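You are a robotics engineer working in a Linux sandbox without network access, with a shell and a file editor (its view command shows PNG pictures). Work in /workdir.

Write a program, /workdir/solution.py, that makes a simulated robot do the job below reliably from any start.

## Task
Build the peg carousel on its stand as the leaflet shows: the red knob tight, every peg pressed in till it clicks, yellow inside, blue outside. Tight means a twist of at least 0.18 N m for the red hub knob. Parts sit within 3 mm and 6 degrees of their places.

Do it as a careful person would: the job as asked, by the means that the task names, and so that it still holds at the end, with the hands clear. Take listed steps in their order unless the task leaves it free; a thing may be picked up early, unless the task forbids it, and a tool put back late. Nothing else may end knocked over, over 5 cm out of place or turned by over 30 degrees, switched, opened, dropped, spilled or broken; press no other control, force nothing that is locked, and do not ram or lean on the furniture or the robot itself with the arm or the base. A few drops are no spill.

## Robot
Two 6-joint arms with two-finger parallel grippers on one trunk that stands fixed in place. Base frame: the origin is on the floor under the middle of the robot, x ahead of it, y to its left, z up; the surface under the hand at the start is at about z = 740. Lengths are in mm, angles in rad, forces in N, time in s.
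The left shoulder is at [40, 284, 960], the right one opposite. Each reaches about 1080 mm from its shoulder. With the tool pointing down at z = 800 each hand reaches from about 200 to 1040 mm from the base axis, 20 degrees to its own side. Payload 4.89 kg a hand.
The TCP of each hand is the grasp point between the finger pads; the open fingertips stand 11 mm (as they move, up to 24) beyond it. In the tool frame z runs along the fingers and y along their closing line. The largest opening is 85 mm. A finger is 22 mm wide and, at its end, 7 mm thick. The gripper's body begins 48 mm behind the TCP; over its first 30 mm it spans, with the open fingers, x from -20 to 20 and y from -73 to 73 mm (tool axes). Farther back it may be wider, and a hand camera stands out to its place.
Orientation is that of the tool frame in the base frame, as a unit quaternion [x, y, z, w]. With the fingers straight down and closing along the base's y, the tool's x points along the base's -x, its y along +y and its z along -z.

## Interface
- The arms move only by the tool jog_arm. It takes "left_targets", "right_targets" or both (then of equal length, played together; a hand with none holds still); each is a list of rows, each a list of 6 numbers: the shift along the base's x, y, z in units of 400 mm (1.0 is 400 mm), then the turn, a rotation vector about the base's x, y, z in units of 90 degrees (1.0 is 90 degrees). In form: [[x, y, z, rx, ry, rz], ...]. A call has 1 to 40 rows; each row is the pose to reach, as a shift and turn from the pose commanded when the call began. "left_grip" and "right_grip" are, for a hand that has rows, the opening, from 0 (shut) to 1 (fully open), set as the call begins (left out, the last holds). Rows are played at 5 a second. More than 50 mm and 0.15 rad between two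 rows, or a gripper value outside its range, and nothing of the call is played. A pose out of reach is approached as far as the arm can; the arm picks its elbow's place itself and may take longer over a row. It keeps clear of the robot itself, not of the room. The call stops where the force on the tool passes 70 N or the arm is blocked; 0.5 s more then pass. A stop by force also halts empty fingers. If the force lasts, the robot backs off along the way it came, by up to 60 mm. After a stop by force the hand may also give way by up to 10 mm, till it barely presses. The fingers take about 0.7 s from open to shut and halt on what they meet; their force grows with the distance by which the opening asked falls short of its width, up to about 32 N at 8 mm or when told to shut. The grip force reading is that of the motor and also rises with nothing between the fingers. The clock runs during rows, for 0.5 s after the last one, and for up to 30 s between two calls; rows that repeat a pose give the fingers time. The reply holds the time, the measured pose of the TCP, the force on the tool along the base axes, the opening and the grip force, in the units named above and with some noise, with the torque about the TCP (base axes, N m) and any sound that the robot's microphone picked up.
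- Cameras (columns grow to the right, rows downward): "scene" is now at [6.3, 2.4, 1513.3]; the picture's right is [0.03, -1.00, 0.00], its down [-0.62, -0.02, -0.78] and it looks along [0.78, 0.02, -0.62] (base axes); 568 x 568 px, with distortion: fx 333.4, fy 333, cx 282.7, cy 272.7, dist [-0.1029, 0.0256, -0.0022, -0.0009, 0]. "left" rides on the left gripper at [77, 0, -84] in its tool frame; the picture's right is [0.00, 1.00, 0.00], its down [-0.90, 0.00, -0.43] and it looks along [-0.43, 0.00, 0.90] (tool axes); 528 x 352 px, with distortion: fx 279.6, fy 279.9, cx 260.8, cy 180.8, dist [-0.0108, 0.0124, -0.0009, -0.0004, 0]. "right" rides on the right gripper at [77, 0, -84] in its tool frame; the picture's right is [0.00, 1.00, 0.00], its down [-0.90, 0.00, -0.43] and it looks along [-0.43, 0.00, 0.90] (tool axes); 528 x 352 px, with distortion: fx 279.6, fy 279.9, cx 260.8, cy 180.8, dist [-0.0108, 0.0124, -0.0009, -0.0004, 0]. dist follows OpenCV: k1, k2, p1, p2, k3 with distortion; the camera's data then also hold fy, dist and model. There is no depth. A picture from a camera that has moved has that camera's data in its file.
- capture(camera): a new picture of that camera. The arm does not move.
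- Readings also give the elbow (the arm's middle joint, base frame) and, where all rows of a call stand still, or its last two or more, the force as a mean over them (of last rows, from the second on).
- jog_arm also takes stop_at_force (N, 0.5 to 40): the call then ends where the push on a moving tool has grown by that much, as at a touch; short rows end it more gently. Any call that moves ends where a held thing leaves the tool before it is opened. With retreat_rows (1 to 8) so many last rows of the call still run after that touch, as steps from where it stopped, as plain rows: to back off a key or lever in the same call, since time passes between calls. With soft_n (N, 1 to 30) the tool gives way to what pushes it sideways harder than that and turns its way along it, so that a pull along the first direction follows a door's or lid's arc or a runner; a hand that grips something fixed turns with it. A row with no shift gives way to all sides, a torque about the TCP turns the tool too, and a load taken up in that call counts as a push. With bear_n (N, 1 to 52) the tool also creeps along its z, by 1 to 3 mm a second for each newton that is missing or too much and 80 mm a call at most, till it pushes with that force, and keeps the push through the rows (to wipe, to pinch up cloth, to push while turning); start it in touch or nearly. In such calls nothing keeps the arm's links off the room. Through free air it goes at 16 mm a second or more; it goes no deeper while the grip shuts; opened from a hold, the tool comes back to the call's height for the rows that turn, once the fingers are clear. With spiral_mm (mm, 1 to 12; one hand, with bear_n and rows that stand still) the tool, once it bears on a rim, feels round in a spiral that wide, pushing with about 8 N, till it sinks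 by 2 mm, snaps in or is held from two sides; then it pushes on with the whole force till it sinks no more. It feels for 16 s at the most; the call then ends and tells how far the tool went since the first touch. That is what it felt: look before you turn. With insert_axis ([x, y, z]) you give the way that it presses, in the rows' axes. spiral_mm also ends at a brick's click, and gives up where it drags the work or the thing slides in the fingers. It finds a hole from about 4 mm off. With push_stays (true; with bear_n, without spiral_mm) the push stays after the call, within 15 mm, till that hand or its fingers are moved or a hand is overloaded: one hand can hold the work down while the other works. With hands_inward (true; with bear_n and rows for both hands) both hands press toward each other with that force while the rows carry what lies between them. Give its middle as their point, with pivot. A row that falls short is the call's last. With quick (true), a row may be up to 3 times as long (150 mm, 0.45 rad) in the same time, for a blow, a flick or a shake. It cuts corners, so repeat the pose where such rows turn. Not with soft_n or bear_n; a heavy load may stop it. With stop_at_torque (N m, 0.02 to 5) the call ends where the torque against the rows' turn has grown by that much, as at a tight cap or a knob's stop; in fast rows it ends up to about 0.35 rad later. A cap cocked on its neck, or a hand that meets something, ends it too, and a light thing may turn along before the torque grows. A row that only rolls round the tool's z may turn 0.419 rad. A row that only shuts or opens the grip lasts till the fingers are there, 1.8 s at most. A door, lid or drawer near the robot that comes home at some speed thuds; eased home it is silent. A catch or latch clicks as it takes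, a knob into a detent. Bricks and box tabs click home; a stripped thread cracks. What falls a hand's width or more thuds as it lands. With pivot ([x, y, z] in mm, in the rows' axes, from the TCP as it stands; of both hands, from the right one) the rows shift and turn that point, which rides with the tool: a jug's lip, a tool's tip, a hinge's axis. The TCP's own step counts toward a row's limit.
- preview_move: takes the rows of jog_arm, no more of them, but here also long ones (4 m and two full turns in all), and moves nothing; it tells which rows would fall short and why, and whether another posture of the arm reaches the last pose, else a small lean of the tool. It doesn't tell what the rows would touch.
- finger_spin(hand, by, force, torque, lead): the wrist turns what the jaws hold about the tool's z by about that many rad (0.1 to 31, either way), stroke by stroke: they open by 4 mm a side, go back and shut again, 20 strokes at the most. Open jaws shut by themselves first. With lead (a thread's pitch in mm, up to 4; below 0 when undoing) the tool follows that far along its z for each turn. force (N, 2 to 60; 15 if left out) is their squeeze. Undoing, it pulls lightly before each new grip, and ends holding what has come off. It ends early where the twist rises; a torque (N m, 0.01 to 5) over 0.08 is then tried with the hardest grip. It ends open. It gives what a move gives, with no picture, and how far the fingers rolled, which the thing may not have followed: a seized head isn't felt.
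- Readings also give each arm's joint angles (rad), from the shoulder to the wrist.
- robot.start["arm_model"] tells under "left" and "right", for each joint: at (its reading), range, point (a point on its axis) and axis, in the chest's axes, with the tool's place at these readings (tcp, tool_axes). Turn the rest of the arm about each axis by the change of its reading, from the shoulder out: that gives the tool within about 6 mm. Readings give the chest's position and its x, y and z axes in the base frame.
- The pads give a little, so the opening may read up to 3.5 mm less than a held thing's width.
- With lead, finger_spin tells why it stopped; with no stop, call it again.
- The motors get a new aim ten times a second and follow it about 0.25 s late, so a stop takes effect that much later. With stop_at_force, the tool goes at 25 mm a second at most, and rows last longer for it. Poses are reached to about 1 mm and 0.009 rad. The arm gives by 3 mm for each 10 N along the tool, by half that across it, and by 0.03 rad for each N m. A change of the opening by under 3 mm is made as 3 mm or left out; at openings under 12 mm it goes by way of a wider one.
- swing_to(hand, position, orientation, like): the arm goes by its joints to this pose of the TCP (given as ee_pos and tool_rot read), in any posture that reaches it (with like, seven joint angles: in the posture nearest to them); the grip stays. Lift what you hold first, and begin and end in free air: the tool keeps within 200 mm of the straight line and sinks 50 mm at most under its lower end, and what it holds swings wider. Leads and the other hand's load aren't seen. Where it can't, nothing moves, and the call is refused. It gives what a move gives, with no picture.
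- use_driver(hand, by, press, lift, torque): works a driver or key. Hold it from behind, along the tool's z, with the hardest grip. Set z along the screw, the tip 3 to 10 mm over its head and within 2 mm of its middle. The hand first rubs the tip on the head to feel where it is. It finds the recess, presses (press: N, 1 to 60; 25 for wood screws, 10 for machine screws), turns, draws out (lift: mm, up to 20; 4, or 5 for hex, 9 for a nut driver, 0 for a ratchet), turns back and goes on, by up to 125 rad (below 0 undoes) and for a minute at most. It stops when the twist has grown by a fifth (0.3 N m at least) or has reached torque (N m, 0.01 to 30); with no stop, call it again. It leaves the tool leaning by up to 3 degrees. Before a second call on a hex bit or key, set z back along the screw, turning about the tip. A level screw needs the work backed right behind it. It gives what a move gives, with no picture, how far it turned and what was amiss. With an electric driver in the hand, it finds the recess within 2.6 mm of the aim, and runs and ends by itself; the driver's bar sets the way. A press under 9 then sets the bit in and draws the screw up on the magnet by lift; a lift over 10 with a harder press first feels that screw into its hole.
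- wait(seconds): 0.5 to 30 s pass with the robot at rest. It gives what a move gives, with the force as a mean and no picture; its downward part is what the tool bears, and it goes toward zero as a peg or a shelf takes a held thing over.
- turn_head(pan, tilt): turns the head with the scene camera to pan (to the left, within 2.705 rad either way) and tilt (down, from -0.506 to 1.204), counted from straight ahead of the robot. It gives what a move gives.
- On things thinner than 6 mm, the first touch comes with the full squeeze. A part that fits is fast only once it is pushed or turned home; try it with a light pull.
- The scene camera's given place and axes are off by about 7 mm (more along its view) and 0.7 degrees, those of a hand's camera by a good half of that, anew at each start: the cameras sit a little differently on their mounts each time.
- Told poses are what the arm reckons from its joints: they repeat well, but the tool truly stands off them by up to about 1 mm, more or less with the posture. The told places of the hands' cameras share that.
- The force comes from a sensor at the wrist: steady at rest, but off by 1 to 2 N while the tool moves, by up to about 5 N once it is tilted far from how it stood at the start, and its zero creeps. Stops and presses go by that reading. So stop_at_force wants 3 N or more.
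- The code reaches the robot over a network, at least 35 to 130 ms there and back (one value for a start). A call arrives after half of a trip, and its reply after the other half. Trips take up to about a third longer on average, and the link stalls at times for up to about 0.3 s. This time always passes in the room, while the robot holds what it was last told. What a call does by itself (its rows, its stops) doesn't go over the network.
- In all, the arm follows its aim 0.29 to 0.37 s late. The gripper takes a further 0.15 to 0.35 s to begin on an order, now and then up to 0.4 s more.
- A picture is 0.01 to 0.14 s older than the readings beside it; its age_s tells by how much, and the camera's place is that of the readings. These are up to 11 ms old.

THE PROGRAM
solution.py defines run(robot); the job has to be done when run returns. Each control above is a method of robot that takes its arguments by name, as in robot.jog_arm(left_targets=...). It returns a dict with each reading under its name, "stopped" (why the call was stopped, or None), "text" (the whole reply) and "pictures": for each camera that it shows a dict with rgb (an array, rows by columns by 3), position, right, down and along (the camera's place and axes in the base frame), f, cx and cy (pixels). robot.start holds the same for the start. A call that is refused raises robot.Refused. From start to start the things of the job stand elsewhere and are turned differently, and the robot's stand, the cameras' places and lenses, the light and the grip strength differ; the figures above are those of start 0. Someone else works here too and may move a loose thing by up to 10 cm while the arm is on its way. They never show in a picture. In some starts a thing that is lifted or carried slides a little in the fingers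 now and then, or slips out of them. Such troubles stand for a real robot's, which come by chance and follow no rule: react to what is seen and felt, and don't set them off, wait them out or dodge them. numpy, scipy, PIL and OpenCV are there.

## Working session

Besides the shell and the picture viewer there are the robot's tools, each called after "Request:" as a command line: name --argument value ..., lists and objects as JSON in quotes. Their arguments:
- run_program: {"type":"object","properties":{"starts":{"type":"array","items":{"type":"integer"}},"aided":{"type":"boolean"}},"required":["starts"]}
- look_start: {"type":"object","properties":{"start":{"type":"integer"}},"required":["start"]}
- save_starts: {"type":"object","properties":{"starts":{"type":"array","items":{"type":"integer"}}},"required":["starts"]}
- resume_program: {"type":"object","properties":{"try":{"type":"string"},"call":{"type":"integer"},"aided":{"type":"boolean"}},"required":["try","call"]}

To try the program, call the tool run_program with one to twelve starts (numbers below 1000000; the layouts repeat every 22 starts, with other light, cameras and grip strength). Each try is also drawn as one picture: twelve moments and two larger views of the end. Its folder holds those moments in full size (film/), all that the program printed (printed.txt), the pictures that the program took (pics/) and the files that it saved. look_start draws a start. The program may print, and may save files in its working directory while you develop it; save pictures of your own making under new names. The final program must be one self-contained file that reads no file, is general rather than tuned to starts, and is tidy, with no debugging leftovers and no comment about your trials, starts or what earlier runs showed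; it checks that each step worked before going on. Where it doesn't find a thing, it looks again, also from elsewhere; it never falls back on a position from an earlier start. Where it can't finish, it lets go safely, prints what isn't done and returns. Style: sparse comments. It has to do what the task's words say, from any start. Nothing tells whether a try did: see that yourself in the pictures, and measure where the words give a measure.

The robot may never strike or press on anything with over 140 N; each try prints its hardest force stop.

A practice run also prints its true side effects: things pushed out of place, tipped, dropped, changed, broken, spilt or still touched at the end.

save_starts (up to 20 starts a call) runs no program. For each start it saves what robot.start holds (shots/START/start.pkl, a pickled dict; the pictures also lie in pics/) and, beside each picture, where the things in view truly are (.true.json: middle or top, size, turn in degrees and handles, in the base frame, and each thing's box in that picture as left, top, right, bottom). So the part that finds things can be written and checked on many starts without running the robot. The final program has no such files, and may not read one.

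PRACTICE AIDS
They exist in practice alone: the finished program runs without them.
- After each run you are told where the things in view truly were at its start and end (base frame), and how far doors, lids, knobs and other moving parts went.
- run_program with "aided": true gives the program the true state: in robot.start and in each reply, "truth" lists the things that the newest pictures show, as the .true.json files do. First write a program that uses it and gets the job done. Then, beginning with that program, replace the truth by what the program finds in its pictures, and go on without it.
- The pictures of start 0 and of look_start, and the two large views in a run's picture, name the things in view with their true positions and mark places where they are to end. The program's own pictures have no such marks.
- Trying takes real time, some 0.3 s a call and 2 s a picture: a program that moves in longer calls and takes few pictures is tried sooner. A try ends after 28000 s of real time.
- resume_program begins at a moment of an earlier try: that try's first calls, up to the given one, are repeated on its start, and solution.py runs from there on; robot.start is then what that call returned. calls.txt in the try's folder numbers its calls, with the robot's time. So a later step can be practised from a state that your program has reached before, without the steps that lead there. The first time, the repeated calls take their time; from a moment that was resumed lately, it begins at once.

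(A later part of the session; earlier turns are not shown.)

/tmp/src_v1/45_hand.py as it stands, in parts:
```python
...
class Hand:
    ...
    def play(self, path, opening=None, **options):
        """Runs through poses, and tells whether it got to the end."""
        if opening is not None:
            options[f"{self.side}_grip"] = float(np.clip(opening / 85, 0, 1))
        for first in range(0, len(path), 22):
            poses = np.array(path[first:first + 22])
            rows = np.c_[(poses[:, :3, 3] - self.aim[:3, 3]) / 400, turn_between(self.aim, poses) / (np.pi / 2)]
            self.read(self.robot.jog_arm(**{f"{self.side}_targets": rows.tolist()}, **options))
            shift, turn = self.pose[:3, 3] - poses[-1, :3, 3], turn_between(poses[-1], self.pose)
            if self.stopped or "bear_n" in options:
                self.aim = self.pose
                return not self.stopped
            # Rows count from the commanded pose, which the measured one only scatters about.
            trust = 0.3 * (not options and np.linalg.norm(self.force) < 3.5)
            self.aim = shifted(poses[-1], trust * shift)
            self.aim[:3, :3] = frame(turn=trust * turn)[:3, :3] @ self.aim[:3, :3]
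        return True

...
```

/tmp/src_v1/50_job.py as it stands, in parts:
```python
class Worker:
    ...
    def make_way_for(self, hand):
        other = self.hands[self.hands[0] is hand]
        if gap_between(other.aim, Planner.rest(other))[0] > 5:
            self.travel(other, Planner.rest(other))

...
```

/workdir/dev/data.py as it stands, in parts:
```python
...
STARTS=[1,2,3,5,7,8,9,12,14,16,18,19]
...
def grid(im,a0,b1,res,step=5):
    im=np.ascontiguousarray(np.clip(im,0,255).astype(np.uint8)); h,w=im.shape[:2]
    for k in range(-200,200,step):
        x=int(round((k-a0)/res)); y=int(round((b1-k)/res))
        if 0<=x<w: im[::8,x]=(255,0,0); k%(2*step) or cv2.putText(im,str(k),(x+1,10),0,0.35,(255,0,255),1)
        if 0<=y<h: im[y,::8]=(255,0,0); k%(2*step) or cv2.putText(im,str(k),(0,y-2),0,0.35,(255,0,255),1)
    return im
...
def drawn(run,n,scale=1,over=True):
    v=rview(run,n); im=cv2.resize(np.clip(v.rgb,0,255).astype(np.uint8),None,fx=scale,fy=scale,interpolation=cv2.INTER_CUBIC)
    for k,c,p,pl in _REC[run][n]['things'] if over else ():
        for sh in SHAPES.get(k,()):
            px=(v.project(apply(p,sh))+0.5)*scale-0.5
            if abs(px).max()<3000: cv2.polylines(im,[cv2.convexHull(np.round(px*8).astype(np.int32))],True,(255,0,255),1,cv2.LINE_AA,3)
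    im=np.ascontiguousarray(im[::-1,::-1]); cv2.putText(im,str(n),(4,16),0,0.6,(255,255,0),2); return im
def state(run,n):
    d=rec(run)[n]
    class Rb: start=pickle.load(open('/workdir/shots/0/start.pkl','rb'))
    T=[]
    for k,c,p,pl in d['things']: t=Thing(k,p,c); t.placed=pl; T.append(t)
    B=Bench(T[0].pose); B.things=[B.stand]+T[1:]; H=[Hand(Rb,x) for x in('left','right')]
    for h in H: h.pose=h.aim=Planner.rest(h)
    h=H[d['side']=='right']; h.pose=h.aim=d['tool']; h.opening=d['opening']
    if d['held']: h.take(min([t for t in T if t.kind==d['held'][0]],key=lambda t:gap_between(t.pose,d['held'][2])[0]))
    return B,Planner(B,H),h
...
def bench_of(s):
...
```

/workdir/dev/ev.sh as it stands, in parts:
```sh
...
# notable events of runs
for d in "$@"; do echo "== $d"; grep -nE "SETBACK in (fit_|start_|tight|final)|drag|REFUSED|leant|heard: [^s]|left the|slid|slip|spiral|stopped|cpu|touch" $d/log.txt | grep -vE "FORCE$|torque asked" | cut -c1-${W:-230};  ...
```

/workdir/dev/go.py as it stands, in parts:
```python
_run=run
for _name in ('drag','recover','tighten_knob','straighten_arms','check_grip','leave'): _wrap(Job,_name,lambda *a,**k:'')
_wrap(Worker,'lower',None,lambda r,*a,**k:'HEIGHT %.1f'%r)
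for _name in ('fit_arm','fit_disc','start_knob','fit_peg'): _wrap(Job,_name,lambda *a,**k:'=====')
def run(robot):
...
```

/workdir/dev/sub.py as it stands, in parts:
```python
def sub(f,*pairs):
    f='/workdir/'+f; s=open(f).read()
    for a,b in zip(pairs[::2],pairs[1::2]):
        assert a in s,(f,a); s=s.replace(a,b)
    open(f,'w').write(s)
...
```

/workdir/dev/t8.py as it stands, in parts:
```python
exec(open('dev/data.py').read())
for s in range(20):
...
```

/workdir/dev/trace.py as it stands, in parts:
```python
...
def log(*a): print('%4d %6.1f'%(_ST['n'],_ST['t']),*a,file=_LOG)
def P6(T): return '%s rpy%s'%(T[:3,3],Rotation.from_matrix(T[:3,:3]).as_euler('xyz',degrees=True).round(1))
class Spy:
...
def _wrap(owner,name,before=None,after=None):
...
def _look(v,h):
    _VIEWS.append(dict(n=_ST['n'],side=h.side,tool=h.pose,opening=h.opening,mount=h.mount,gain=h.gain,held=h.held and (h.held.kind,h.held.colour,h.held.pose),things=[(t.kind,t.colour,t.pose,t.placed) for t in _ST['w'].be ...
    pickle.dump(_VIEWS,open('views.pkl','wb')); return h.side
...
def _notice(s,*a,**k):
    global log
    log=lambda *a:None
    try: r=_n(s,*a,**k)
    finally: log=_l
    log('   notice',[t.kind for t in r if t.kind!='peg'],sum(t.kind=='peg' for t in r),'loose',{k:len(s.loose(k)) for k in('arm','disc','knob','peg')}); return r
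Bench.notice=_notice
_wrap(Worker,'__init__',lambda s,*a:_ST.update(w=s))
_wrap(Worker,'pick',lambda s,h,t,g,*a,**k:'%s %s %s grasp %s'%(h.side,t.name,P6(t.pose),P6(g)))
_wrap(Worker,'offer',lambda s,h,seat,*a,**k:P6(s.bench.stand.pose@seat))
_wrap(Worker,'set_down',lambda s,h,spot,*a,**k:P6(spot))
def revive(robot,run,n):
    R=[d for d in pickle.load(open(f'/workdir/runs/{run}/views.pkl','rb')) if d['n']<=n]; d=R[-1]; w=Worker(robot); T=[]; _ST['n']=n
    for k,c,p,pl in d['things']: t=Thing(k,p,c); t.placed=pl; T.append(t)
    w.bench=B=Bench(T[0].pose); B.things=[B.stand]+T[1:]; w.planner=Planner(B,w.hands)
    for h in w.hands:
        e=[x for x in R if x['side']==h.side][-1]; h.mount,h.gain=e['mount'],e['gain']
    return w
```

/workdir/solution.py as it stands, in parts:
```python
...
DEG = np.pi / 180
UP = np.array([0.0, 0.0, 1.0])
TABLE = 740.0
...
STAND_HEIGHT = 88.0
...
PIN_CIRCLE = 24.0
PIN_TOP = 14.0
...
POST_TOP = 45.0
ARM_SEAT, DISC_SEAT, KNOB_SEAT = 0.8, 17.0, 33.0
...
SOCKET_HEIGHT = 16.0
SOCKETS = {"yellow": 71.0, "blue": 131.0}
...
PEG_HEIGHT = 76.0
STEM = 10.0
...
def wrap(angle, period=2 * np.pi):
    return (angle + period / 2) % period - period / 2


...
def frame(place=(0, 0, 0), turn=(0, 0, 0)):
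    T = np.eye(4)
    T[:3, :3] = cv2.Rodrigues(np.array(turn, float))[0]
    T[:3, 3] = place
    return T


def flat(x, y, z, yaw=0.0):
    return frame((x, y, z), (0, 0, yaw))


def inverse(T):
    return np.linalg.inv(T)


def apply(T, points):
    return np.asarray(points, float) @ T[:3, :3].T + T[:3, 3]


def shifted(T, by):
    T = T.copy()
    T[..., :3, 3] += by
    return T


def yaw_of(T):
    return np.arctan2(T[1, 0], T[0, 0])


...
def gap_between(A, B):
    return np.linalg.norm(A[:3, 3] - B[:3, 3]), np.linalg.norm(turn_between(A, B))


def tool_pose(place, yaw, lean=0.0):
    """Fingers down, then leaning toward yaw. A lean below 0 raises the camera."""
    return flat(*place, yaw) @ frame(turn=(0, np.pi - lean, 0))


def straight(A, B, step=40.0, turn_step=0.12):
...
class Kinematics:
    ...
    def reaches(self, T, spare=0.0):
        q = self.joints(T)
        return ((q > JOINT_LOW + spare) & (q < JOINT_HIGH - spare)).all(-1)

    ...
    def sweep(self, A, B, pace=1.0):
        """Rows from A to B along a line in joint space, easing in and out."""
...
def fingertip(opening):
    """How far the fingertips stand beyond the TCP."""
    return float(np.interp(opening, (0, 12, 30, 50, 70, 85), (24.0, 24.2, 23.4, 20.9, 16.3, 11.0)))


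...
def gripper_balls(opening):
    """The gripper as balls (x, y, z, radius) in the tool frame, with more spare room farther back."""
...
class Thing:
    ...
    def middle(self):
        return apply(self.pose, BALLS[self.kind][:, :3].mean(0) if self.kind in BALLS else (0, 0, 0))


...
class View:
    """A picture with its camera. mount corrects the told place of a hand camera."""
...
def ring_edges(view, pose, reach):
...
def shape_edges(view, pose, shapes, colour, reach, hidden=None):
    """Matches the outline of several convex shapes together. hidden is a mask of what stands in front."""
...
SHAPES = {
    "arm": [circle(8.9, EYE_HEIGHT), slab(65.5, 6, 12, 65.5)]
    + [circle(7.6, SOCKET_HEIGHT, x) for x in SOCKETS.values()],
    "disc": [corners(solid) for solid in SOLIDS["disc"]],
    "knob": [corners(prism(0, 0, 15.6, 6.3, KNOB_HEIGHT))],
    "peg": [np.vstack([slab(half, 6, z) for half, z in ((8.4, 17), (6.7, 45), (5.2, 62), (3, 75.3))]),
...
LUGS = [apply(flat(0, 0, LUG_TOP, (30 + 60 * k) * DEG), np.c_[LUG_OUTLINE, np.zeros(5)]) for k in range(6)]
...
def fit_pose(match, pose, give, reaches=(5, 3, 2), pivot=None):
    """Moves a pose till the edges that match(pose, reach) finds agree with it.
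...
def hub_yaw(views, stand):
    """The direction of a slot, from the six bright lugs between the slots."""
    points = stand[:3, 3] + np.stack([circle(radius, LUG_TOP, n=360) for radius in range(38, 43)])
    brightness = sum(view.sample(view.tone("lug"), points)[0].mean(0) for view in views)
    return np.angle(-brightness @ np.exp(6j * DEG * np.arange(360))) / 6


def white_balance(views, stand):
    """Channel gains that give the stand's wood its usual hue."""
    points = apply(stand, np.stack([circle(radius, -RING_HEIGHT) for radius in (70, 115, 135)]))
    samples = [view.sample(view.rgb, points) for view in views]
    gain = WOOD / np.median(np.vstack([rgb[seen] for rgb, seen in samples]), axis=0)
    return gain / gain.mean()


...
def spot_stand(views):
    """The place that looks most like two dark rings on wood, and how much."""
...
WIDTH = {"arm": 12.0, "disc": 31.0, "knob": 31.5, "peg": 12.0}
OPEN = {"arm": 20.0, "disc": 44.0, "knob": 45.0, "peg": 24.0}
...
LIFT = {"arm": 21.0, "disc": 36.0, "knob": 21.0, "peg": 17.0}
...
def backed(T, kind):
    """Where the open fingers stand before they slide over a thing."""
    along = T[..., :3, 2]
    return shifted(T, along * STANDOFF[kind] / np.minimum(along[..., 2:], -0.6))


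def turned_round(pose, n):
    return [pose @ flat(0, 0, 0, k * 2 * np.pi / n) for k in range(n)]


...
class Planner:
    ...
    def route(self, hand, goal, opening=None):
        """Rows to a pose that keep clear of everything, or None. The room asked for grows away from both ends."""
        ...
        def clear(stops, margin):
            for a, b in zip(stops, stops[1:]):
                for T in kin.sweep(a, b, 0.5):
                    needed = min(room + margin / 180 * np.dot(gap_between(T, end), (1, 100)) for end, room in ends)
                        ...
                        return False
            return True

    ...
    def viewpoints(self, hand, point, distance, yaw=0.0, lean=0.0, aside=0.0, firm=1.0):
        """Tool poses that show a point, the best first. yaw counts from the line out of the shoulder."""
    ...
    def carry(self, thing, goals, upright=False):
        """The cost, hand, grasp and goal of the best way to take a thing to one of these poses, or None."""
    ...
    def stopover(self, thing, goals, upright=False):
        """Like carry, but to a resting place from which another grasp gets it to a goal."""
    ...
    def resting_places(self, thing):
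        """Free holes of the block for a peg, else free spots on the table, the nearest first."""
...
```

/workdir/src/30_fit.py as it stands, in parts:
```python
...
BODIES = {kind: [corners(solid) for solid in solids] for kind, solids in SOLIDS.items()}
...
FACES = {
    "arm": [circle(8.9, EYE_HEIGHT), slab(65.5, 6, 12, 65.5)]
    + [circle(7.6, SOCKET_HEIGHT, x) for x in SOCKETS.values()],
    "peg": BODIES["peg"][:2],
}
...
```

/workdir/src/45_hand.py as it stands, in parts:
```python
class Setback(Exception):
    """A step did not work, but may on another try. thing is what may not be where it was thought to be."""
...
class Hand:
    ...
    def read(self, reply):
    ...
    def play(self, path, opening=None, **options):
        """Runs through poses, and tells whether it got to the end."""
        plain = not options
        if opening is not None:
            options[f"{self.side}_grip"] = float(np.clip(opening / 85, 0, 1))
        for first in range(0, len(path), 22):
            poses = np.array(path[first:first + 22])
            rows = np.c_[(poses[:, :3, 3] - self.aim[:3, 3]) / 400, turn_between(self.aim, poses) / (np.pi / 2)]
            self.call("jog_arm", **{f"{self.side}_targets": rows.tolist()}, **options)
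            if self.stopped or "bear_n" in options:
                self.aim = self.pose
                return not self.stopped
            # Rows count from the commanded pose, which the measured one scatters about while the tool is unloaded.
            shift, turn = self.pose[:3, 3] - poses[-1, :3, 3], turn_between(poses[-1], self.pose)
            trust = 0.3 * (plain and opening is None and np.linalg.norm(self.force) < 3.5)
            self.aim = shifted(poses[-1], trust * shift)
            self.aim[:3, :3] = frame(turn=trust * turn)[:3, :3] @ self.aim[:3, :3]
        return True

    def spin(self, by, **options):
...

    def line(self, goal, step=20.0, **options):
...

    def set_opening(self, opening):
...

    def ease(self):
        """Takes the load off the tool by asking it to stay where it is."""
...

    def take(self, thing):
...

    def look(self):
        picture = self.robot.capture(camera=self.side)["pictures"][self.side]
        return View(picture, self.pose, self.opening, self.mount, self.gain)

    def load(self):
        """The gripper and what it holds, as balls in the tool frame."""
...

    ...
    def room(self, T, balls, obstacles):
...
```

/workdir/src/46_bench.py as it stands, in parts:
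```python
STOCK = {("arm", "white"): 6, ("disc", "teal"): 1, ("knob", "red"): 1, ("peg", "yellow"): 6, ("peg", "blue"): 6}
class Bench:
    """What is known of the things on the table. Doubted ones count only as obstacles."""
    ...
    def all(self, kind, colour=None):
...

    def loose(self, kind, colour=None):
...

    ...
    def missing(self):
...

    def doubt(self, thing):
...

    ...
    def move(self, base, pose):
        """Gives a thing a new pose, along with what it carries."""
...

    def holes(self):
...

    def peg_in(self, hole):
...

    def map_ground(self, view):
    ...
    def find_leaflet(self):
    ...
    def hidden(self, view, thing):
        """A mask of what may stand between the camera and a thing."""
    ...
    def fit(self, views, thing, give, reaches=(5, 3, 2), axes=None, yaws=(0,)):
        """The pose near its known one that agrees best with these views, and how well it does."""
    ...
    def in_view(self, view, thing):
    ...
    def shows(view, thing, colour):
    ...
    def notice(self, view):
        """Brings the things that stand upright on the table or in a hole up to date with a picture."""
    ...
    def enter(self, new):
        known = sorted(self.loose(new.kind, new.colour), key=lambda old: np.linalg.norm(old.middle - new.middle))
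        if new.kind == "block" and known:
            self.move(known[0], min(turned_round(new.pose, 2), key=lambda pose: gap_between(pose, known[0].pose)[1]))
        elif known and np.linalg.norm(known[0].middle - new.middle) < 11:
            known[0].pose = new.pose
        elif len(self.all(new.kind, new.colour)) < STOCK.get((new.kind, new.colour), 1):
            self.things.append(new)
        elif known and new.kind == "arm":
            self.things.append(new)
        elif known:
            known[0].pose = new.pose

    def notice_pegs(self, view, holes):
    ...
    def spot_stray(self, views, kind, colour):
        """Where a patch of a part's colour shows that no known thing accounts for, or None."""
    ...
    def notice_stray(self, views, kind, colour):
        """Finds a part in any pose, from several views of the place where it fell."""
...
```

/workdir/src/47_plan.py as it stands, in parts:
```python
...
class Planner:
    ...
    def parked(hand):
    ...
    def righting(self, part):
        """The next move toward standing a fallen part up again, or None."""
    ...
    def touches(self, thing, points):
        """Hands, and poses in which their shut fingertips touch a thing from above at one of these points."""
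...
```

```bash
cd /workdir && python3 - <<'E'
import sys; sys.path.insert(0,'dev')
from sub import *
sub('src/45_hand.py','        plain = not options\n','','plain and opening is None and','not options and')
sub('src/46_bench.py','''        elif len(self.all(new.kind, new.colour)) < STOCK.get((new.kind, new.colour), 1):
            self.things.append(new)
        elif known and new.kind == "arm":
            self.things.append(new)
        elif known:
            known[0].pose = new.pose
''','''        else:
            self.things.append(new)
''','elif known and np.linalg.norm(known[0].middle - new.middle) < 11:','elif known and (new.kind != "arm" or np.linalg.norm(known[0].middle - new.middle) < 11):')
open('src/50_job.py','w').write('''

# How far above its seat a part meets its pin, post or hole, and how far once it has gone on or in.
MOUTH = {"arm": PIN_TOP, "disc": POST_TOP - DISC_SEAT, "knob": POST_TOP - KNOB_SEAT + 1, "peg": STEM}
ENTERED = {"arm": 2.5, "disc": 2.5, "knob": 10.0, "peg": 8.0}


def has_entered(part, goal):
    offset = part.pose[:3, 3] - goal[:3, 3]
    return np.hypot(*offset[:2]) < 4 and abs(offset[2]) < ENTERED[part.kind] and gap_between(part.pose, goal)[1] < 0.22


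class Worker:
    """Looking, travelling and handling, common to all steps of the job."""

    def __init__(self, robot):
        self.robot = robot
        self.hands = [Hand(robot, side) for side in ("left", "right")]
        self.bench = self.planner = None

    def travel(self, hand, goal, opening=None):
        path = self.planner.route(hand, goal, opening)
        if path is None:
            raise Setback(f"the {hand.side} hand has no clear way")
        if not hand.play(path, opening) or gap_between(hand.pose, goal)[0] > 5:
            hand.aim = hand.pose
            raise Setback(f"the {hand.side} hand was stopped on its way")

    def park(self, hand):
        if gap_between(hand.aim, Planner.parked(hand))[0] > 5:
            self.travel(hand, Planner.parked(hand))

    def make_way_for(self, hand):
        self.park(self.hands[self.hands[0] is hand])

    def nearer_hand(self, point):
        return min(self.hands, key=lambda hand: np.linalg.norm(point - hand.kin.shoulder))

    def look_at(self, point, distance, hand=None, **wishes):
        """A list with one view of a point, or with none if no hand can be brought there."""
        hand = hand or self.nearer_hand(point)
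        self.make_way_for(hand)
        for pose in itertools.islice(self.planner.viewpoints(hand, point, distance, **wishes), 5):
            if self.planner.route(hand, pose, 85) is not None:
                self.travel(hand, pose, 85)
                return [hand.look()]
        return []

    def look_round(self, point, distance):
        return [view for yaw in (-70, 0, 70) for view in self.look_at(point, distance, yaw=yaw * DEG)]

    def find_stand(self):
        views = [View(self.robot.start["pictures"][hand.side], hand.pose, hand.opening) for hand in self.hands]
        for (x, y, yaw), (hand, side) in itertools.product(((620, 400, 0), (620, 330, -0.7), (520, 520, 0.7)),
                                                           zip(self.hands, (1, -1))):
            place, score = spot_stand(views)
            if score > 0.4:
                self.bench = Bench(frame(place))
                self.planner = Planner(self.bench, self.hands)
                return
            hand.play(hand.kin.sweep(hand.aim, tool_pose((x, side * y, 1150), side * yaw, 40 * DEG)))
            views.append(hand.look())
        raise Setback("the stand is not to be seen")

    def calibrate(self, hand):
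        """Finds the stand's pose, and how this hand's camera sits and shows colours."""
        stand, views = self.bench.stand, []
        for distance, yaw, lean, aside in ((300, 0, -20, 0.3), (300, -50, 0, -0.3), (220, -105, 0, 0.15),
                                           (210, 0, 10, 0.0), (300, 50, 0, 0.3), (220, 105, 0, -0.15)):
            views += self.look_at(stand.middle, distance, hand, yaw=yaw * DEG, lean=lean * DEG, aside=aside, firm=3)
        if len(views) < 3:
            raise Setback(f"the {hand.side} hand cannot get a look at the stand")
        mount, pose, share = calibrate(views, frame(spot_stand(views)[0]))
        if share < 0.5:
            raise Setback("the stand is not where it seemed to be")
        hand.mount, hand.gain = mount, hand.gain * white_balance(views, pose)
        if self.bench.fitted("arm"):
            self.bench.move(stand, flat(*pose[:3, 3], yaw_of(stand.pose)))
            return
        stand.pose, _ = fit_pose(lambda at, reach: [shape_edges(view, at, LUGS, "lug", reach) for view in views],
                                 pose @ flat(0, 0, 0, hub_yaw(views, pose)), (0, 0, 0, 0, 0, 0.05), (2, 1.5))
        for view in views:
            view.rgb *= np.float32(white_balance([view], pose))
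            self.bench.map_ground(view)

    def around_stand(self, bearings, radius):
        angles = self.bench.facing + np.array(bearings) * DEG
        return [self.bench.stand.middle + (radius * np.cos(a), radius * np.sin(a), -STAND_HEIGHT) for a in angles]

    def survey(self, point, hand=None):
        views = self.look_at(np.r_[point[:2], TABLE], 330, hand, firm=0.15)
        for view in views:
            self.bench.notice(view)
        return views

    def get_bearings(self):
        if not self.bench:
            self.find_stand()
        for hand, side in zip(self.hands[::-1], (-1, 1)):
            self.calibrate(hand)
            for point in self.around_stand(side * np.array([115, 85, 50]), 310):
                self.survey(point, hand)
        self.bench.find_leaflet()
        self.search([block.middle for block in self.bench.all("block")])

    def search(self, likely):
        """Looks at these places, then all round, till every part is accounted for."""
        bench = self.bench
        points = [bench.stand.middle, *self.around_stand((-140, -100, -65, -30, 30, 65, 100, 140, 180), 260),
                  *self.around_stand((125, 95, 65, 40, -40, -65, -95, -125), 450)]
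        if likely:
            points.sort(key=lambda point: np.linalg.norm(point - likely[0]))
        for point in likely + points:
            overview = self.survey(point) if bench.missing() else []
            for sort in bench.missing() if overview else ():
                spot = bench.spot_stray(overview, *sort) if sort in bench.missing() else None
                views = [] if spot is None else self.look_round(spot[:3, 3], 240)
                for view in views:
                    bench.notice(view)
                if views and sort in bench.missing():
                    bench.notice_stray(views, *sort)
        bench.doubted.clear()

    def find_again(self, thing):
        self.bench.doubt(thing)
        self.search([thing.middle])

    def refit_stand(self, views):
        stand = self.bench.stand
        masks = [self.bench.hidden(view, stand) for view in views]
        pose, share = fit_pose(lambda at, reach: [ring_edges(v, at, reach, mask) for v, mask in zip(views, masks)],
                               stand.pose, (5, 5, 0, 0, 0, 0))
        if share < 0.35:
            raise Setback("the stand is not where it was", stand)
        self.bench.move(stand, pose)

    def pick(self, way):
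        """Closes the fingers on a part, after a last look at it."""
        hand, part, grasp = way.hand, way.part, way.grasp
        self.make_way_for(hand)
        self.travel(hand, backed(part.pose @ grasp, part.kind), OPEN[part.kind])
        give = (4, 4, 0, 0, 0, 0.05 if part.kind == "arm" or part.rest else 0)
        pose, share = self.bench.fit([hand.look()], part, give, (9, 5, 3, 2), frame(part.middle))
        if share < 0.55:
            raise Setback(f"the {part.name} is not where it was", part)
        part.pose = pose
        hand.line(backed(pose @ grasp, part.kind))
        if not hand.line(pose @ grasp, stop_at_force=6):
            if gap_between(hand.pose, pose @ grasp)[0] > 2.5:
                raise Setback(f"the fingers met something beside the {part.name}", part)
            hand.line(shifted(hand.pose, 1.5 * UP))
        hand.set_opening(0)
        if not -4 < hand.opening - WIDTH[part.kind] < 6:
            raise Setback(f"the fingers did not close on the {part.name}", part)
        pose, share = self.bench.fit([hand.look()], part, give, axes=frame(part.middle))
        part.pose = pose if share > 0.55 else hand.pose @ inverse(grasp)
        hand.take(part)

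    @staticmethod
    def lift(hand):
        if not hand.line(shifted(hand.aim, LIFT[hand.held.kind] * UP), stop_at_force=20):
            part, hand.held = hand.held, None
            raise Setback(f"the {part.name} did not come up", part)

    def check_grip(self, hand, view):
        """Finds how the held part sits in the fingers now."""
        part = hand.held
        if hand.is_empty():
            raise Setback(f"the {part.name} has slipped out")
        pose, share = self.bench.fit([view], part, (0.5, 0.5, 0, 0, 0, 0), (3, 2))
        if share < 0.75:
            pads = hand.pose @ flat(0, 0, 12)
            slid, better = self.bench.fit([view], part, (3, 0.3, 5, 0.005, 0.1, 0.005), (12, 8, 5, 3, 2), pads)
            pose = slid if better > share + 0.15 else pose
        part.pose = pose
        hand.take(part)

    @staticmethod
    def lower(hand, goal, force=5):
        """Lowers the held part till it touches, and returns how far above the goal that is."""
        hand.line(hand.over(goal, -9), stop_at_force=force)
        if hand.is_empty():
            raise Setback(f"the {hand.held.name} has slipped out")
        return hand.held.pose[2, 3] - goal[2, 3]

    def slip_on(self, hand, goal):
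        """Lowers the held part into or onto its seat, feeling round if it stops on the rim."""
        part = hand.held
        hand.line(hand.over(goal, MOUTH[part.kind] + 3))
        if self.lower(hand, goal) > ENTERED[part.kind]:
            hand.play([hand.aim] * 2, bear_n=6, spiral_mm=3, insert_axis=[0, 0, -1])
            hand.ease()
            if hand.is_empty() or part.pose[2, 3] - goal[2, 3] > ENTERED[part.kind]:
                hand.line(hand.over(goal, LIFT[part.kind]), 8)
                raise Setback(f"the {part.name} did not go in")

    @staticmethod
    def let_go(hand):
        kind, hand.held = hand.held.kind, None
        one_finger_below = abs(hand.pose[2, 1]) > 0.4
        hand.set_opening(hand.opening + 3.5 if one_finger_below else OPEN[kind])
        hand.line(backed(hand.aim, kind), 12)

    def set_down(self, hand, spot):
        part = hand.held
        self.travel(hand, hand.over(spot, LIFT[part.kind]))
        self.check_grip(hand, hand.look())
        if part.kind == "peg" and not part.rest:
            self.slip_on(hand, spot)
        else:
            self.lower(hand, spot, 4)
        self.let_go(hand)
        part.pose = spot

    def shift(self, way):
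        """Takes a part to a resting place, if there is a way, and tells whether it did."""
        if way:
            fallen = way.part.rest
            self.pick(way)
            self.lift(way.hand)
            self.set_down(way.hand, way.goal)
            if fallen:
                self.find_again(way.part)
        return bool(way)

    def drag(self, part):
        """Draws a part, or the block it stands in, a little way with the fingertips, and tells whether it did."""
        plan = self.planner.drag(part)
        if plan:
            thing, hand, start, pull = plan
            self.make_way_for(hand)
            self.travel(hand, shifted(start, HOVER * UP), 0)
            if not hand.line(shifted(start, -5 * UP), stop_at_force=3):
                pressed = shifted(hand.pose, -(5 if thing.kind == "block" else 2) * UP)
                hand.play([pressed, *straight(pressed, shifted(pressed, pull), 5)], stop_at_force=30)
            hand.line(shifted(hand.pose, HOVER * UP), 8)
            self.bench.move(thing, shifted(thing.pose, pull))
            self.find_again(part)
        return bool(plan)

    def put_away(self, hand):
        """Sets the held part down where there is room."""
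        part, balls, obstacles = hand.held, hand.load(), self.planner.obstacles(hand)
        for spot in self.planner.resting_places(part, RESTS[part.kind][part.rest]):
            poses = np.array([hand.over(spot, height) for height in (0, LIFT[part.kind])])
            if hand.kin.reaches(poses, 0.05).all() and hand.room(poses[1], balls, obstacles) > 4:
                if hand.room(poses[0], gripper_balls(OPEN[part.kind]), obstacles) > 0:
                    self.set_down(hand, spot)
                    return
        hand.line(shifted(hand.aim, (TABLE - hand.aim[2, 3]) * UP), stop_at_force=4)
        self.let_go(hand)

    def free_hands(self):
        """Empties the hands and takes them out from among the things. Returns the parts that they had."""
        parts = [hand.held for hand in self.hands if hand.held]
        for hand in self.hands:
            if hand.held and not hand.is_empty():
                self.put_away(hand)
                continue
            if hand.held:
                self.bench.things.remove(hand.held)
                hand.held = None
            if hand.room(hand.pose, hand.load(), self.planner.obstacles(hand)) < 6:
                hand.ease()
                hand.set_opening(hand.opening + 5)
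                hand.line(backed(hand.aim, "peg"), 10)
        return parts

    def recover(self, doubted):
        parts = self.free_hands()
        if doubted is self.bench.stand:
            self.calibrate(self.nearer_hand(doubted.middle))
        elif doubted:
            parts.append(doubted)
        for part in parts:
            self.bench.doubt(part)
        self.search([part.middle for part in parts])
''')
sub('src/45_hand.py','''    def look(self):''','''    def is_empty(self):
        return self.opening < 5

    def over(self, goal, height):
        """The tool's pose with the held part that high above a goal."""
        return shifted(goal, height * UP) @ inverse(self.grip)

    def look(self):''')
open('src/60_steps.py','w').write('''

SEATS = {
    ("arm", "white"): [pose @ flat(PIN_CIRCLE, 0, ARM_SEAT) for pose in turned_round(np.eye(4), 6)],
    ("disc", "teal"): turned_round(flat(0, 0, DISC_SEAT), 16),
    ("knob", "red"): turned_round(flat(0, 0, KNOB_SEAT), 16),
    **{("peg", colour): turned_round(flat(x, 0, SOCKET_HEIGHT - STEM), 2) for colour, x in SOCKETS.items()},
}
KNOB_TORQUE, KNOB_PITCH = 0.3, 1.25
HARDEST_PRESS = 50.0


class Job(Worker):
    def persist(self, step, *arguments):
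        setback = None
        for _ in range(7):
            try:
                if setback and self.bench:
                    self.recover(setback.thing)
                return step(*arguments)
            except Setback as latest:
                setback = latest
        raise setback

    def fetch(self, sort, goals):
        """Grips a loose part so that it can be taken to one of these poses, moving it first if need be."""
        bench, planner, upright = self.bench, self.planner, sort[0] == "knob"

        def rank(way):
            # What lies on top goes first, and so do pegs that the growing carousel would hem in.
            distance = min(np.linalg.norm(way.part.middle - bench.stand.middle), 270)
            return way.cost - 10 * way.part.middle[2] + (distance if way.part.kind == "peg" else 0)

        for _ in range(8):
            parts = sorted(bench.loose(*sort), key=lambda part: np.linalg.norm(part.middle[:2]))
            if any(self.shift(planner.righting(part)) for part in parts if part.rest):
                continue
            standing = [part for part in parts if not part.rest]
            ways = [planner.carry(part, [g for g in goals if has_entered(part, g)] or goals, upright) for part in standing]
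            if any(ways):
                way = min(filter(None, ways), key=rank)
                self.pick(way)
                return way
            if not any(self.shift(planner.stopover(part, goals, upright)) for part in standing):
                if not any(map(self.drag, parts)):
                    break
        raise Setback(f"no {sort[1]} {sort[0]} can be found and reached", next(iter(bench.loose(*sort)), None))

    def fit_part(self, sort):
        bench, kind = self.bench, sort[0]
        vacant = [(base, seat) for base in (bench.fitted("arm") if kind == "peg" else [bench.stand]) for seat in SEATS[sort]
                  if all(gap_between(base.pose @ seat, part.pose)[0] > 10 for part in bench.fitted(kind))]
        goals = [base.pose @ seat for base, seat in vacant]
        way = self.fetch(sort, goals)
        hand, part = way.hand, way.part
        base, seat = next(place for place, goal in zip(vacant, goals) if goal is way.goal)
        if not has_entered(part, way.goal):
            self.lift(hand)
            self.travel(hand, hand.over(way.goal, LIFT[kind]))
            view = hand.look()
            self.check_grip(hand, view)
            self.refit_stand([view])
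            if kind == "peg":
                self.refit_arm([view], base)
            self.slip_on(hand, base.pose @ seat)
        if kind == "peg":
            self.click_in(hand, base, seat)
        elif kind == "knob":
            self.tighten(hand, base.pose @ seat)
        else:
            self.leave(hand, base.pose @ seat)
        part.pose, part.fitted_to = base.pose @ seat, base

    def leave(self, hand, goal):
        """Lets the held part go, and sees that it stays at its goal."""
        part = hand.held
        self.let_go(hand)
        part.pose = goal
        pose, share = self.bench.fit([hand.look()], part, (2, 2, 0, 0, 0, 0.03), yaws=(0, -3, 3))
        if share < 0.5 or gap_between(pose, goal)[0] > 2.8:
            raise Setback(f"the {part.name} does not sit in its place", part)

    def tighten(self, hand, seat):
        knob, hand.held = hand.held, None
        height = knob.pose[2, 3] - seat[2, 3]
        for _ in range(9):
            hand.spin(12.5, torque=KNOB_TORQUE, lead=KNOB_PITCH)
            tight = "torque asked" in hand.stopped
            knob.pose = shifted(seat, max(height - 2, 0) * UP)
            knob.pose, share = self.bench.fit([hand.look()], knob, (0.2, 0.2, 5, 0, 0, 0), (8, 5, 3, 2))
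            height = knob.pose[2, 3] - seat[2, 3]
            if share < 0.3:
                raise Setback("the red knob has come off its post", knob)
            if tight and height < 2.5:
                hand.line(backed(hand.aim, "knob"), 12)
                return
            place = seat[:3, 3] + (max(height + 2, 4.5) + fingertip(WIDTH["knob"])) * UP
            hand.line(shifted(hand.aim, place - hand.aim[:3, 3]), opening=OPEN["knob"])
            if tight:
                # It binds before it is home: ease it off, and turn it on again.
                hand.spin(-1.5, lead=-KNOB_PITCH)
        raise Setback("the red knob does not get tight", knob)

    @staticmethod
    def press(hand, lowest):
        """Presses down till it clicks, and tells whether it did."""
        clicks = hand.clicks
        for _ in range(14):
            if hand.clicks > clicks or hand.force[2] > HARDEST_PRESS or hand.pose[2, 3] < lowest:
                break
            hand.line(shifted(hand.aim, -2.5 * UP))
        if hand.clicks > clicks and hand.force[2] < 15:
            hand.line(shifted(hand.aim, -2.5 * UP))
        hand.ease()
        return hand.clicks > clicks

    def click_in(self, hand, arm, seat):
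        peg = hand.held
        clicked = self.press(hand, hand.over(arm.pose @ seat, -5)[2, 3])
        if clicked:
            self.straighten(hand, arm, seat)
        self.let_go(hand)
        if not clicked:
            self.push_home(peg, arm.pose @ seat)

    def push_home(self, peg, goal):
        """Presses on a peg's top, where the grip alone could not make it click."""
        peg.pose = shifted(goal, 5 * UP)
        hand, home = next(self.planner.touches(peg, [apply(goal, (0, 0, PEG_HEIGHT))]), (None, None))
        if hand:
            self.make_way_for(hand)
            self.travel(hand, shifted(home, HOVER * UP), 0)
            touched = not hand.line(shifted(home, -3 * UP), stop_at_force=4)
            is_home = touched and (self.press(hand, home[2, 3] - 3) or abs(hand.pose[2, 3] - home[2, 3]) < 1.8)
            hand.line(shifted(home, HOVER * UP), 10)
            if is_home:
                return
        raise Setback(f"the {peg.name} does not click", peg)

    def slot_of(self, arm):
        slots = self.bench.stand.pose @ np.array(SEATS["arm", "white"])
        return min(slots, key=lambda slot: gap_between(slot, arm.pose)[0])

    def refit_arm(self, views, arm):
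        """Finds how an arm is turned within the play of its slot."""
        turned = wrap(yaw_of(arm.pose) - yaw_of(self.slot_of(arm))) / DEG
        pose, share = self.bench.fit(views, arm, (0.3, 0.3, 0, 0, 0, 0.03), yaws=(0, *(np.arange(-4, 5, 2) - turned)))
        if share > 0.6:
            self.bench.move(arm, pose)

    def straighten(self, hand, arm, seat):
        """Swings an arm to the middle of its slot by the held peg, which sits in it."""
        slot, peg = self.slot_of(arm), hand.held.pose
        shift = ((slot @ seat)[:3, 3] - peg[:3, 3]) @ slot[:3, 1] * slot[:3, 1]
        turn = wrap(yaw_of(slot) - yaw_of(peg), np.pi)
        hand.line(frame(peg[:3, 3] + shift, turn * UP) @ frame(-peg[:3, 3]) @ hand.pose, 3, stop_at_force=15)
        self.bench.move(arm, slot)

    def inspect(self):
        """Looks the carousel over, sets crooked arms straight, and tells whether all was as it should be."""
        bench = self.bench
        views = self.look_round(bench.stand.middle, 280)
        self.refit_stand(views)
        for arm in bench.fitted("arm"):
            self.refit_arm(views, arm)
        for peg in bench.fitted("peg"):
            shown = [bench.shows(view, peg, peg.colour) for view in views if bench.in_view(view, peg) > 0.7]
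            if len(shown) > 1 and max(shown) < 0.15:
                raise Setback(f"a {peg.name} has come out", peg)
        for peg in bench.fitted("peg", "blue"):
            arm = peg.fitted_to
            if gap_between(arm.pose, self.slot_of(arm))[1] > 1.0 * DEG and (way := self.planner.carry(peg, [peg.pose])):
                seat = inverse(arm.pose) @ peg.pose
                self.pick(way)
                self.straighten(way.hand, arm, seat)
                self.let_go(way.hand)
                peg.pose = arm.pose @ seat
                return False
        return True

    def undone(self):
        fitted = {sort: len(self.bench.fitted(*sort)) if self.bench else 0 for sort in STOCK}
        return {sort: count - fitted[sort] for sort, count in STOCK.items() if fitted[sort] < count}

    def build(self):
        self.persist(self.get_bearings)
        for _ in range(5):
            for sort, count in self.undone().items():
                if sort[0] == "peg":
                    self.persist(self.inspect)
                for _ in range(count):
                    self.persist(self.fit_part, sort)
            if self.persist(self.inspect) and not self.undone():
                return

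    def stand_clear(self):
        if self.bench:
            self.free_hands()
            for hand in self.hands:
                self.park(hand)


def run(robot):
    job = Job(robot)
    for step in (job.build, job.stand_clear):
        try:
            step()
        except Setback as setback:
            print(f"Stopped: {setback}.")
    undone = [f"{count} {colour} {kind}" for (kind, colour), count in job.undone().items()]
    print("Not fitted: " + ", ".join(undone) if undone else "The carousel is built.")
''')
# dev tracing
s=open('dev/trace.py').read()
s=s[:s.index("_wrap(Worker,'__init__'")].replace("t.placed)","bool(t.fitted_to))").replace("log('   notice',[t.kind for t in r if t.kind!='peg'],sum(t.kind=='peg' for t in r),'loose'","log('   notice loose'")
s+='''_wrap(Worker,'__init__',lambda s,*a:_ST.update(w=s))
_wrap(Worker,'pick',lambda s,w:'%s %s rest %d %s lean %.0f'%(w.hand.side,w.part.name,w.part.rest,P6(w.part.pose),np.arcsin((w.part.pose@w.grasp)[2,0])/-DEG))
_wrap(Worker,'set_down',lambda s,h,spot,*a,**k:P6(spot))
_wrap(Worker,'slip_on',lambda s,h,spot,*a,**k:P6(spot))
def _quiet(name,after):
    f=getattr(Bench,name)
    def g(s,*a,**k):
        global log
        old=log; log=lambda *a:None; p0=getattr(a[1],'pose',None)
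        try: r=f(s,*a,**k)
        finally: log=old
        log('  ',name,after(r,s,p0,*a,**k)); return r
    setattr(Bench,name,g)
_quiet('fit',lambda r,s,p0,v,t,*a,**k:'%s share %.2f moved %s'%(t.kind,r[1],P6(inverse(p0)@r[0])))
_quiet('spot_stray',lambda r,*a:r is not None and P6(r))
_quiet('notice_stray',lambda r,s,*a:'missing %s last %s rest %d %s'%(s.missing(),s.things[-1].name,s.things[-1].rest,P6(s.things[-1].pose)))
_STATES={}
def snap(w):
    B=w.bench; T=B.things
    _STATES[_ST['n']]=dict(things=[(t.kind,t.pose,t.colour,T.index(t.fitted_to) if t.fitted_to in T else None) for t in T],grid=B.grid[160,160],facing=B.facing,bare=np.packbits(B.bare>0.7),hands=[(h.mount,h.gain,h.aim) for h in w.hands])
    pickle.dump(_STATES,open('states.pkl','wb')); return '====='
def restore(w,d):
    T=[Thing(*t[:3]) for t in d['things']]
    for t,e in zip(T,d['things']): t.fitted_to=None if e[3] is None else T[e[3]]
    w.bench=B=Bench(frame(d['grid'])); B.stand=T[0]; B.things=T; B.facing=d['facing']; B.bare[:]=np.unpackbits(d['bare'])[:B.bare.size].reshape(B.bare.shape); w.planner=Planner(B,w.hands)
    for h,e in zip(w.hands,d['hands']): h.mount,h.gain,h.aim=e
def revive(robot,run,n):
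    w=Job(Spy(robot)); _ST['n']=n; restore(w,pickle.load(open(f'/workdir/runs/{run}/states.pkl','rb'))[n]); return w
for _name in ('drag','recover','tighten','inspect','check_grip','leave','push_home','put_away','straighten','search'): _wrap(Job,_name,lambda *a,**k:'')
_lw=Worker.lower
def _lower(*a,**k): r=_lw(*a,**k); log('   lower HEIGHT %.1f'%r); return r
Worker.lower=staticmethod(_lower)
_wrap(Job,'fit_part',lambda s,sort:'%s %s'%(sort,snap(s)))
_wrap(Job,'inspect',None,lambda r,s:'ARMS %s'%np.array([wrap(yaw_of(a.pose)-yaw_of(s.slot_of(a)))/DEG for a in s.bench.fitted('arm')]).round(1))
'''
open('dev/trace.py','w').write(s)
open('dev/go.py','w').write('''_run=run
def run(robot):
    t=time.process_time(); _run(Spy(robot)); log('cpu %.0f'%(time.process_time()-t))
''')
sub('dev/data.py',"for sh in SHAPES.get(k,()):","for sh in () if k in('stand','leaflet') else BODIES[k] if p[2,2]<.7 else FACES.get(k,BODIES[k]):","t.placed=pl","t.fitted_to=T[0] if pl else None","Planner.rest","Planner.parked")
sub('dev/ev.sh','SETBACK in (fit_|start_|tight|final)','SETBACK in (fit_part|inspect|recover)|stray|ARMS|push_home|put_away')
E
dev/mk.sh dev/trace.py dev/go.py; python3 -m pyflakes solution.py 2>&1 | head; cat > dev/t7.py <<'E'
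exec(open('dev/data.py').read())
def desc(w): return f"{w.hand.side[0]}{np.arcsin((w.part.pose@w.grasp)[2,0])/-DEG:.0f}"
for s in map(int,sys.argv[1:]) if len(sys.argv)>1 else STARTS:
    B,P,V=bench_of(s); H=B.stand.pose; print(s,B.missing(),end='')
    for h in B.holes():
        if not B.peg_in(h): B.things.append(Thing('peg',h,'yellow' if len(B.all('peg','yellow'))<6 else 'blue'))
    def step(kind,colour,groups,upright=False):
        out=[]; t0=time.time()
        while groups and B.loose(kind,colour) and len(out)<12:
            goals=[g for G in groups for g in G]; L=B.loose(kind,colour)
            M=[m for t in L if (m:=P.carry(t,goals,upright))]; bias=lambda t:(kind=="peg")*min(np.linalg.norm(t.middle-B.stand.middle),270)
            if M:
                m=min(M,key=lambda m:m.cost+bias(m.part)); out.append(desc(m)); m.part.pose=m.goal; m.part.fitted_to=B.stand; groups=[G for G in groups if not any(g is m.goal for g in G)]; continue
            if m:=next(filter(None,(P.stopover(t,goals,upright) for t in L)),None): out.append('via:'+desc(m)); m.part.pose=m.goal
            elif m:=next(filter(None,map(P.drag,L)),None): out.append(f'drag:{m[0].kind}{m[3][:2].round()}'); B.move(m[0],shifted(m[0].pose,m[3]))
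            else: out.append('STUCK'); break
        print(' |',kind,*out,'%.0fs'%(time.time()-t0),end='',flush=True)
    A=[p@flat(PIN_CIRCLE,0,0) for p in turned_round(H,6)]
    step('arm',None,[[a] for a in A]); step('disc',None,[turned_round(H@flat(0,0,15),16)]); step('knob',None,[turned_round(H@flat(0,0,31),16)],True)
    for c,x in SOCKETS.items(): step('peg',c,[turned_round(a@flat(x,0,6),2) for a in A])
    print()
E
timeout 550 python3 dev/t7.py
```

```text
1794 solution.py
python3.13: No module named pyflakes
1 [] | arm r0 l0 l-10 l-15 drag:arm[-65.  37.] l30 drag:arm[-75.   0.] r-35 1s | disc r5 0s | knob r0 0s | peg r-0 r0 r-0 r0 r-0 r0 0s | peg r0 r0 r-0 r0 r-0 r10 0s
2 [] | arm l0 l0 l0 l0 l0 l10 0s | disc r35 0s | knob via:r25 l0 0s | peg l-0 r-0 l0 r5 l25 r40 0s | peg r-0 l0 r-0 l10 l15 via:r-0 l15 0s
3 [] | arm l0 l0 l0 r0 l10 drag:arm[-75.   0.] drag:arm[-75.   0.] l15 1s | disc r5 0s | knob via:r10 r0 0s | peg r0 r0 r-0 l0 r10 r15 0s | peg r0 r0 r0 l10 r20 drag:block[-11. -19.] r30 2s
5 [] | arm l0 l0 l0 l0 l0 l0 0s | disc r-35 0s | knob drag:knob[-20. -35.] via:r-30 l0 1s | peg r0 r10 r25 l25 r40 via:r0 l0 0s | peg r0 r-0 r15 l25 l40 via:r10 l0 0s
7 [] | arm l0 l0 l0 l0 l0 l40 0s | disc r15 0s | knob via:r0 l0 0s | peg r0 l0 r0 l-1 l14 r30 0s | peg r-0 r0 r-0 l20 l25 drag:block[ -0. -22.] r45 2s
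8 [] | arm l0 l0 l0 l0 l0 l0 0s | disc l0 0s | knob via:l5 l0 0s | peg l-0 l-0 l-0 l0 l5 l10 0s | peg l-0 l-0 l0 l0 l0 l0 0s
9 [] | arm r0 l-5 l-20 via:l10 r0 drag:arm[-65.  37.] r-25 drag:arm[-65.  37.] drag:arm[-65.  37.] l-35 1s | disc r0 0s | knob r0 0s | peg r0 r-0 r0 r0 r-0 r5 0s | peg r-0 r-0 r0 r5 r5 r15 0s
12 [] | arm l0 l0 l0 l5 l5 l25 0s | disc r30 0s | knob via:r0 l0 0s | peg r-0 r-0 l0 r-0 l20 r35 0s | peg r-5 r0 r-0 l5 l25 via:r0 l35 0s
14 [] | arm r0 l0 l-10 l-10 drag:arm[-65.  37.] l-50 drag:arm[-65.  37.] drag:arm[-75.   0.] via:l0 r0 1s | disc r0 0s | knob r0 0s | peg r-0 r0 r0 r-0 r0 r5 0s | peg r-0 r0 r0 r10 r10 r20 0s
16 [] | arm r0 r0 r0 r0 r0 r-10 0s | disc r0 0s | knob r0 0s | peg r-0 r-0 r-0 r0 r0 r0 0s | peg r0 r-0 r-0 r-0 r0 r0 0s
18 [] | arm l0 l0 l-5 l25 drag:arm[-75.   0.] l30 drag:arm[-75.   0.] l30 1s | disc r0 0s | knob r0 0s | peg r0 r-1 r0 r10 r10 r15 0s | peg r-0 r-0 r-0 r20 r20 r30 0s
19 [] | arm l0 l0 l0 l0 l0 l5 0s | disc r15 0s | knob via:r20 l0 0s | peg r-0 r0 r-0 l5 r20 r20 0s | peg r-0 r0 r0 l15 l25 r35 0s
```

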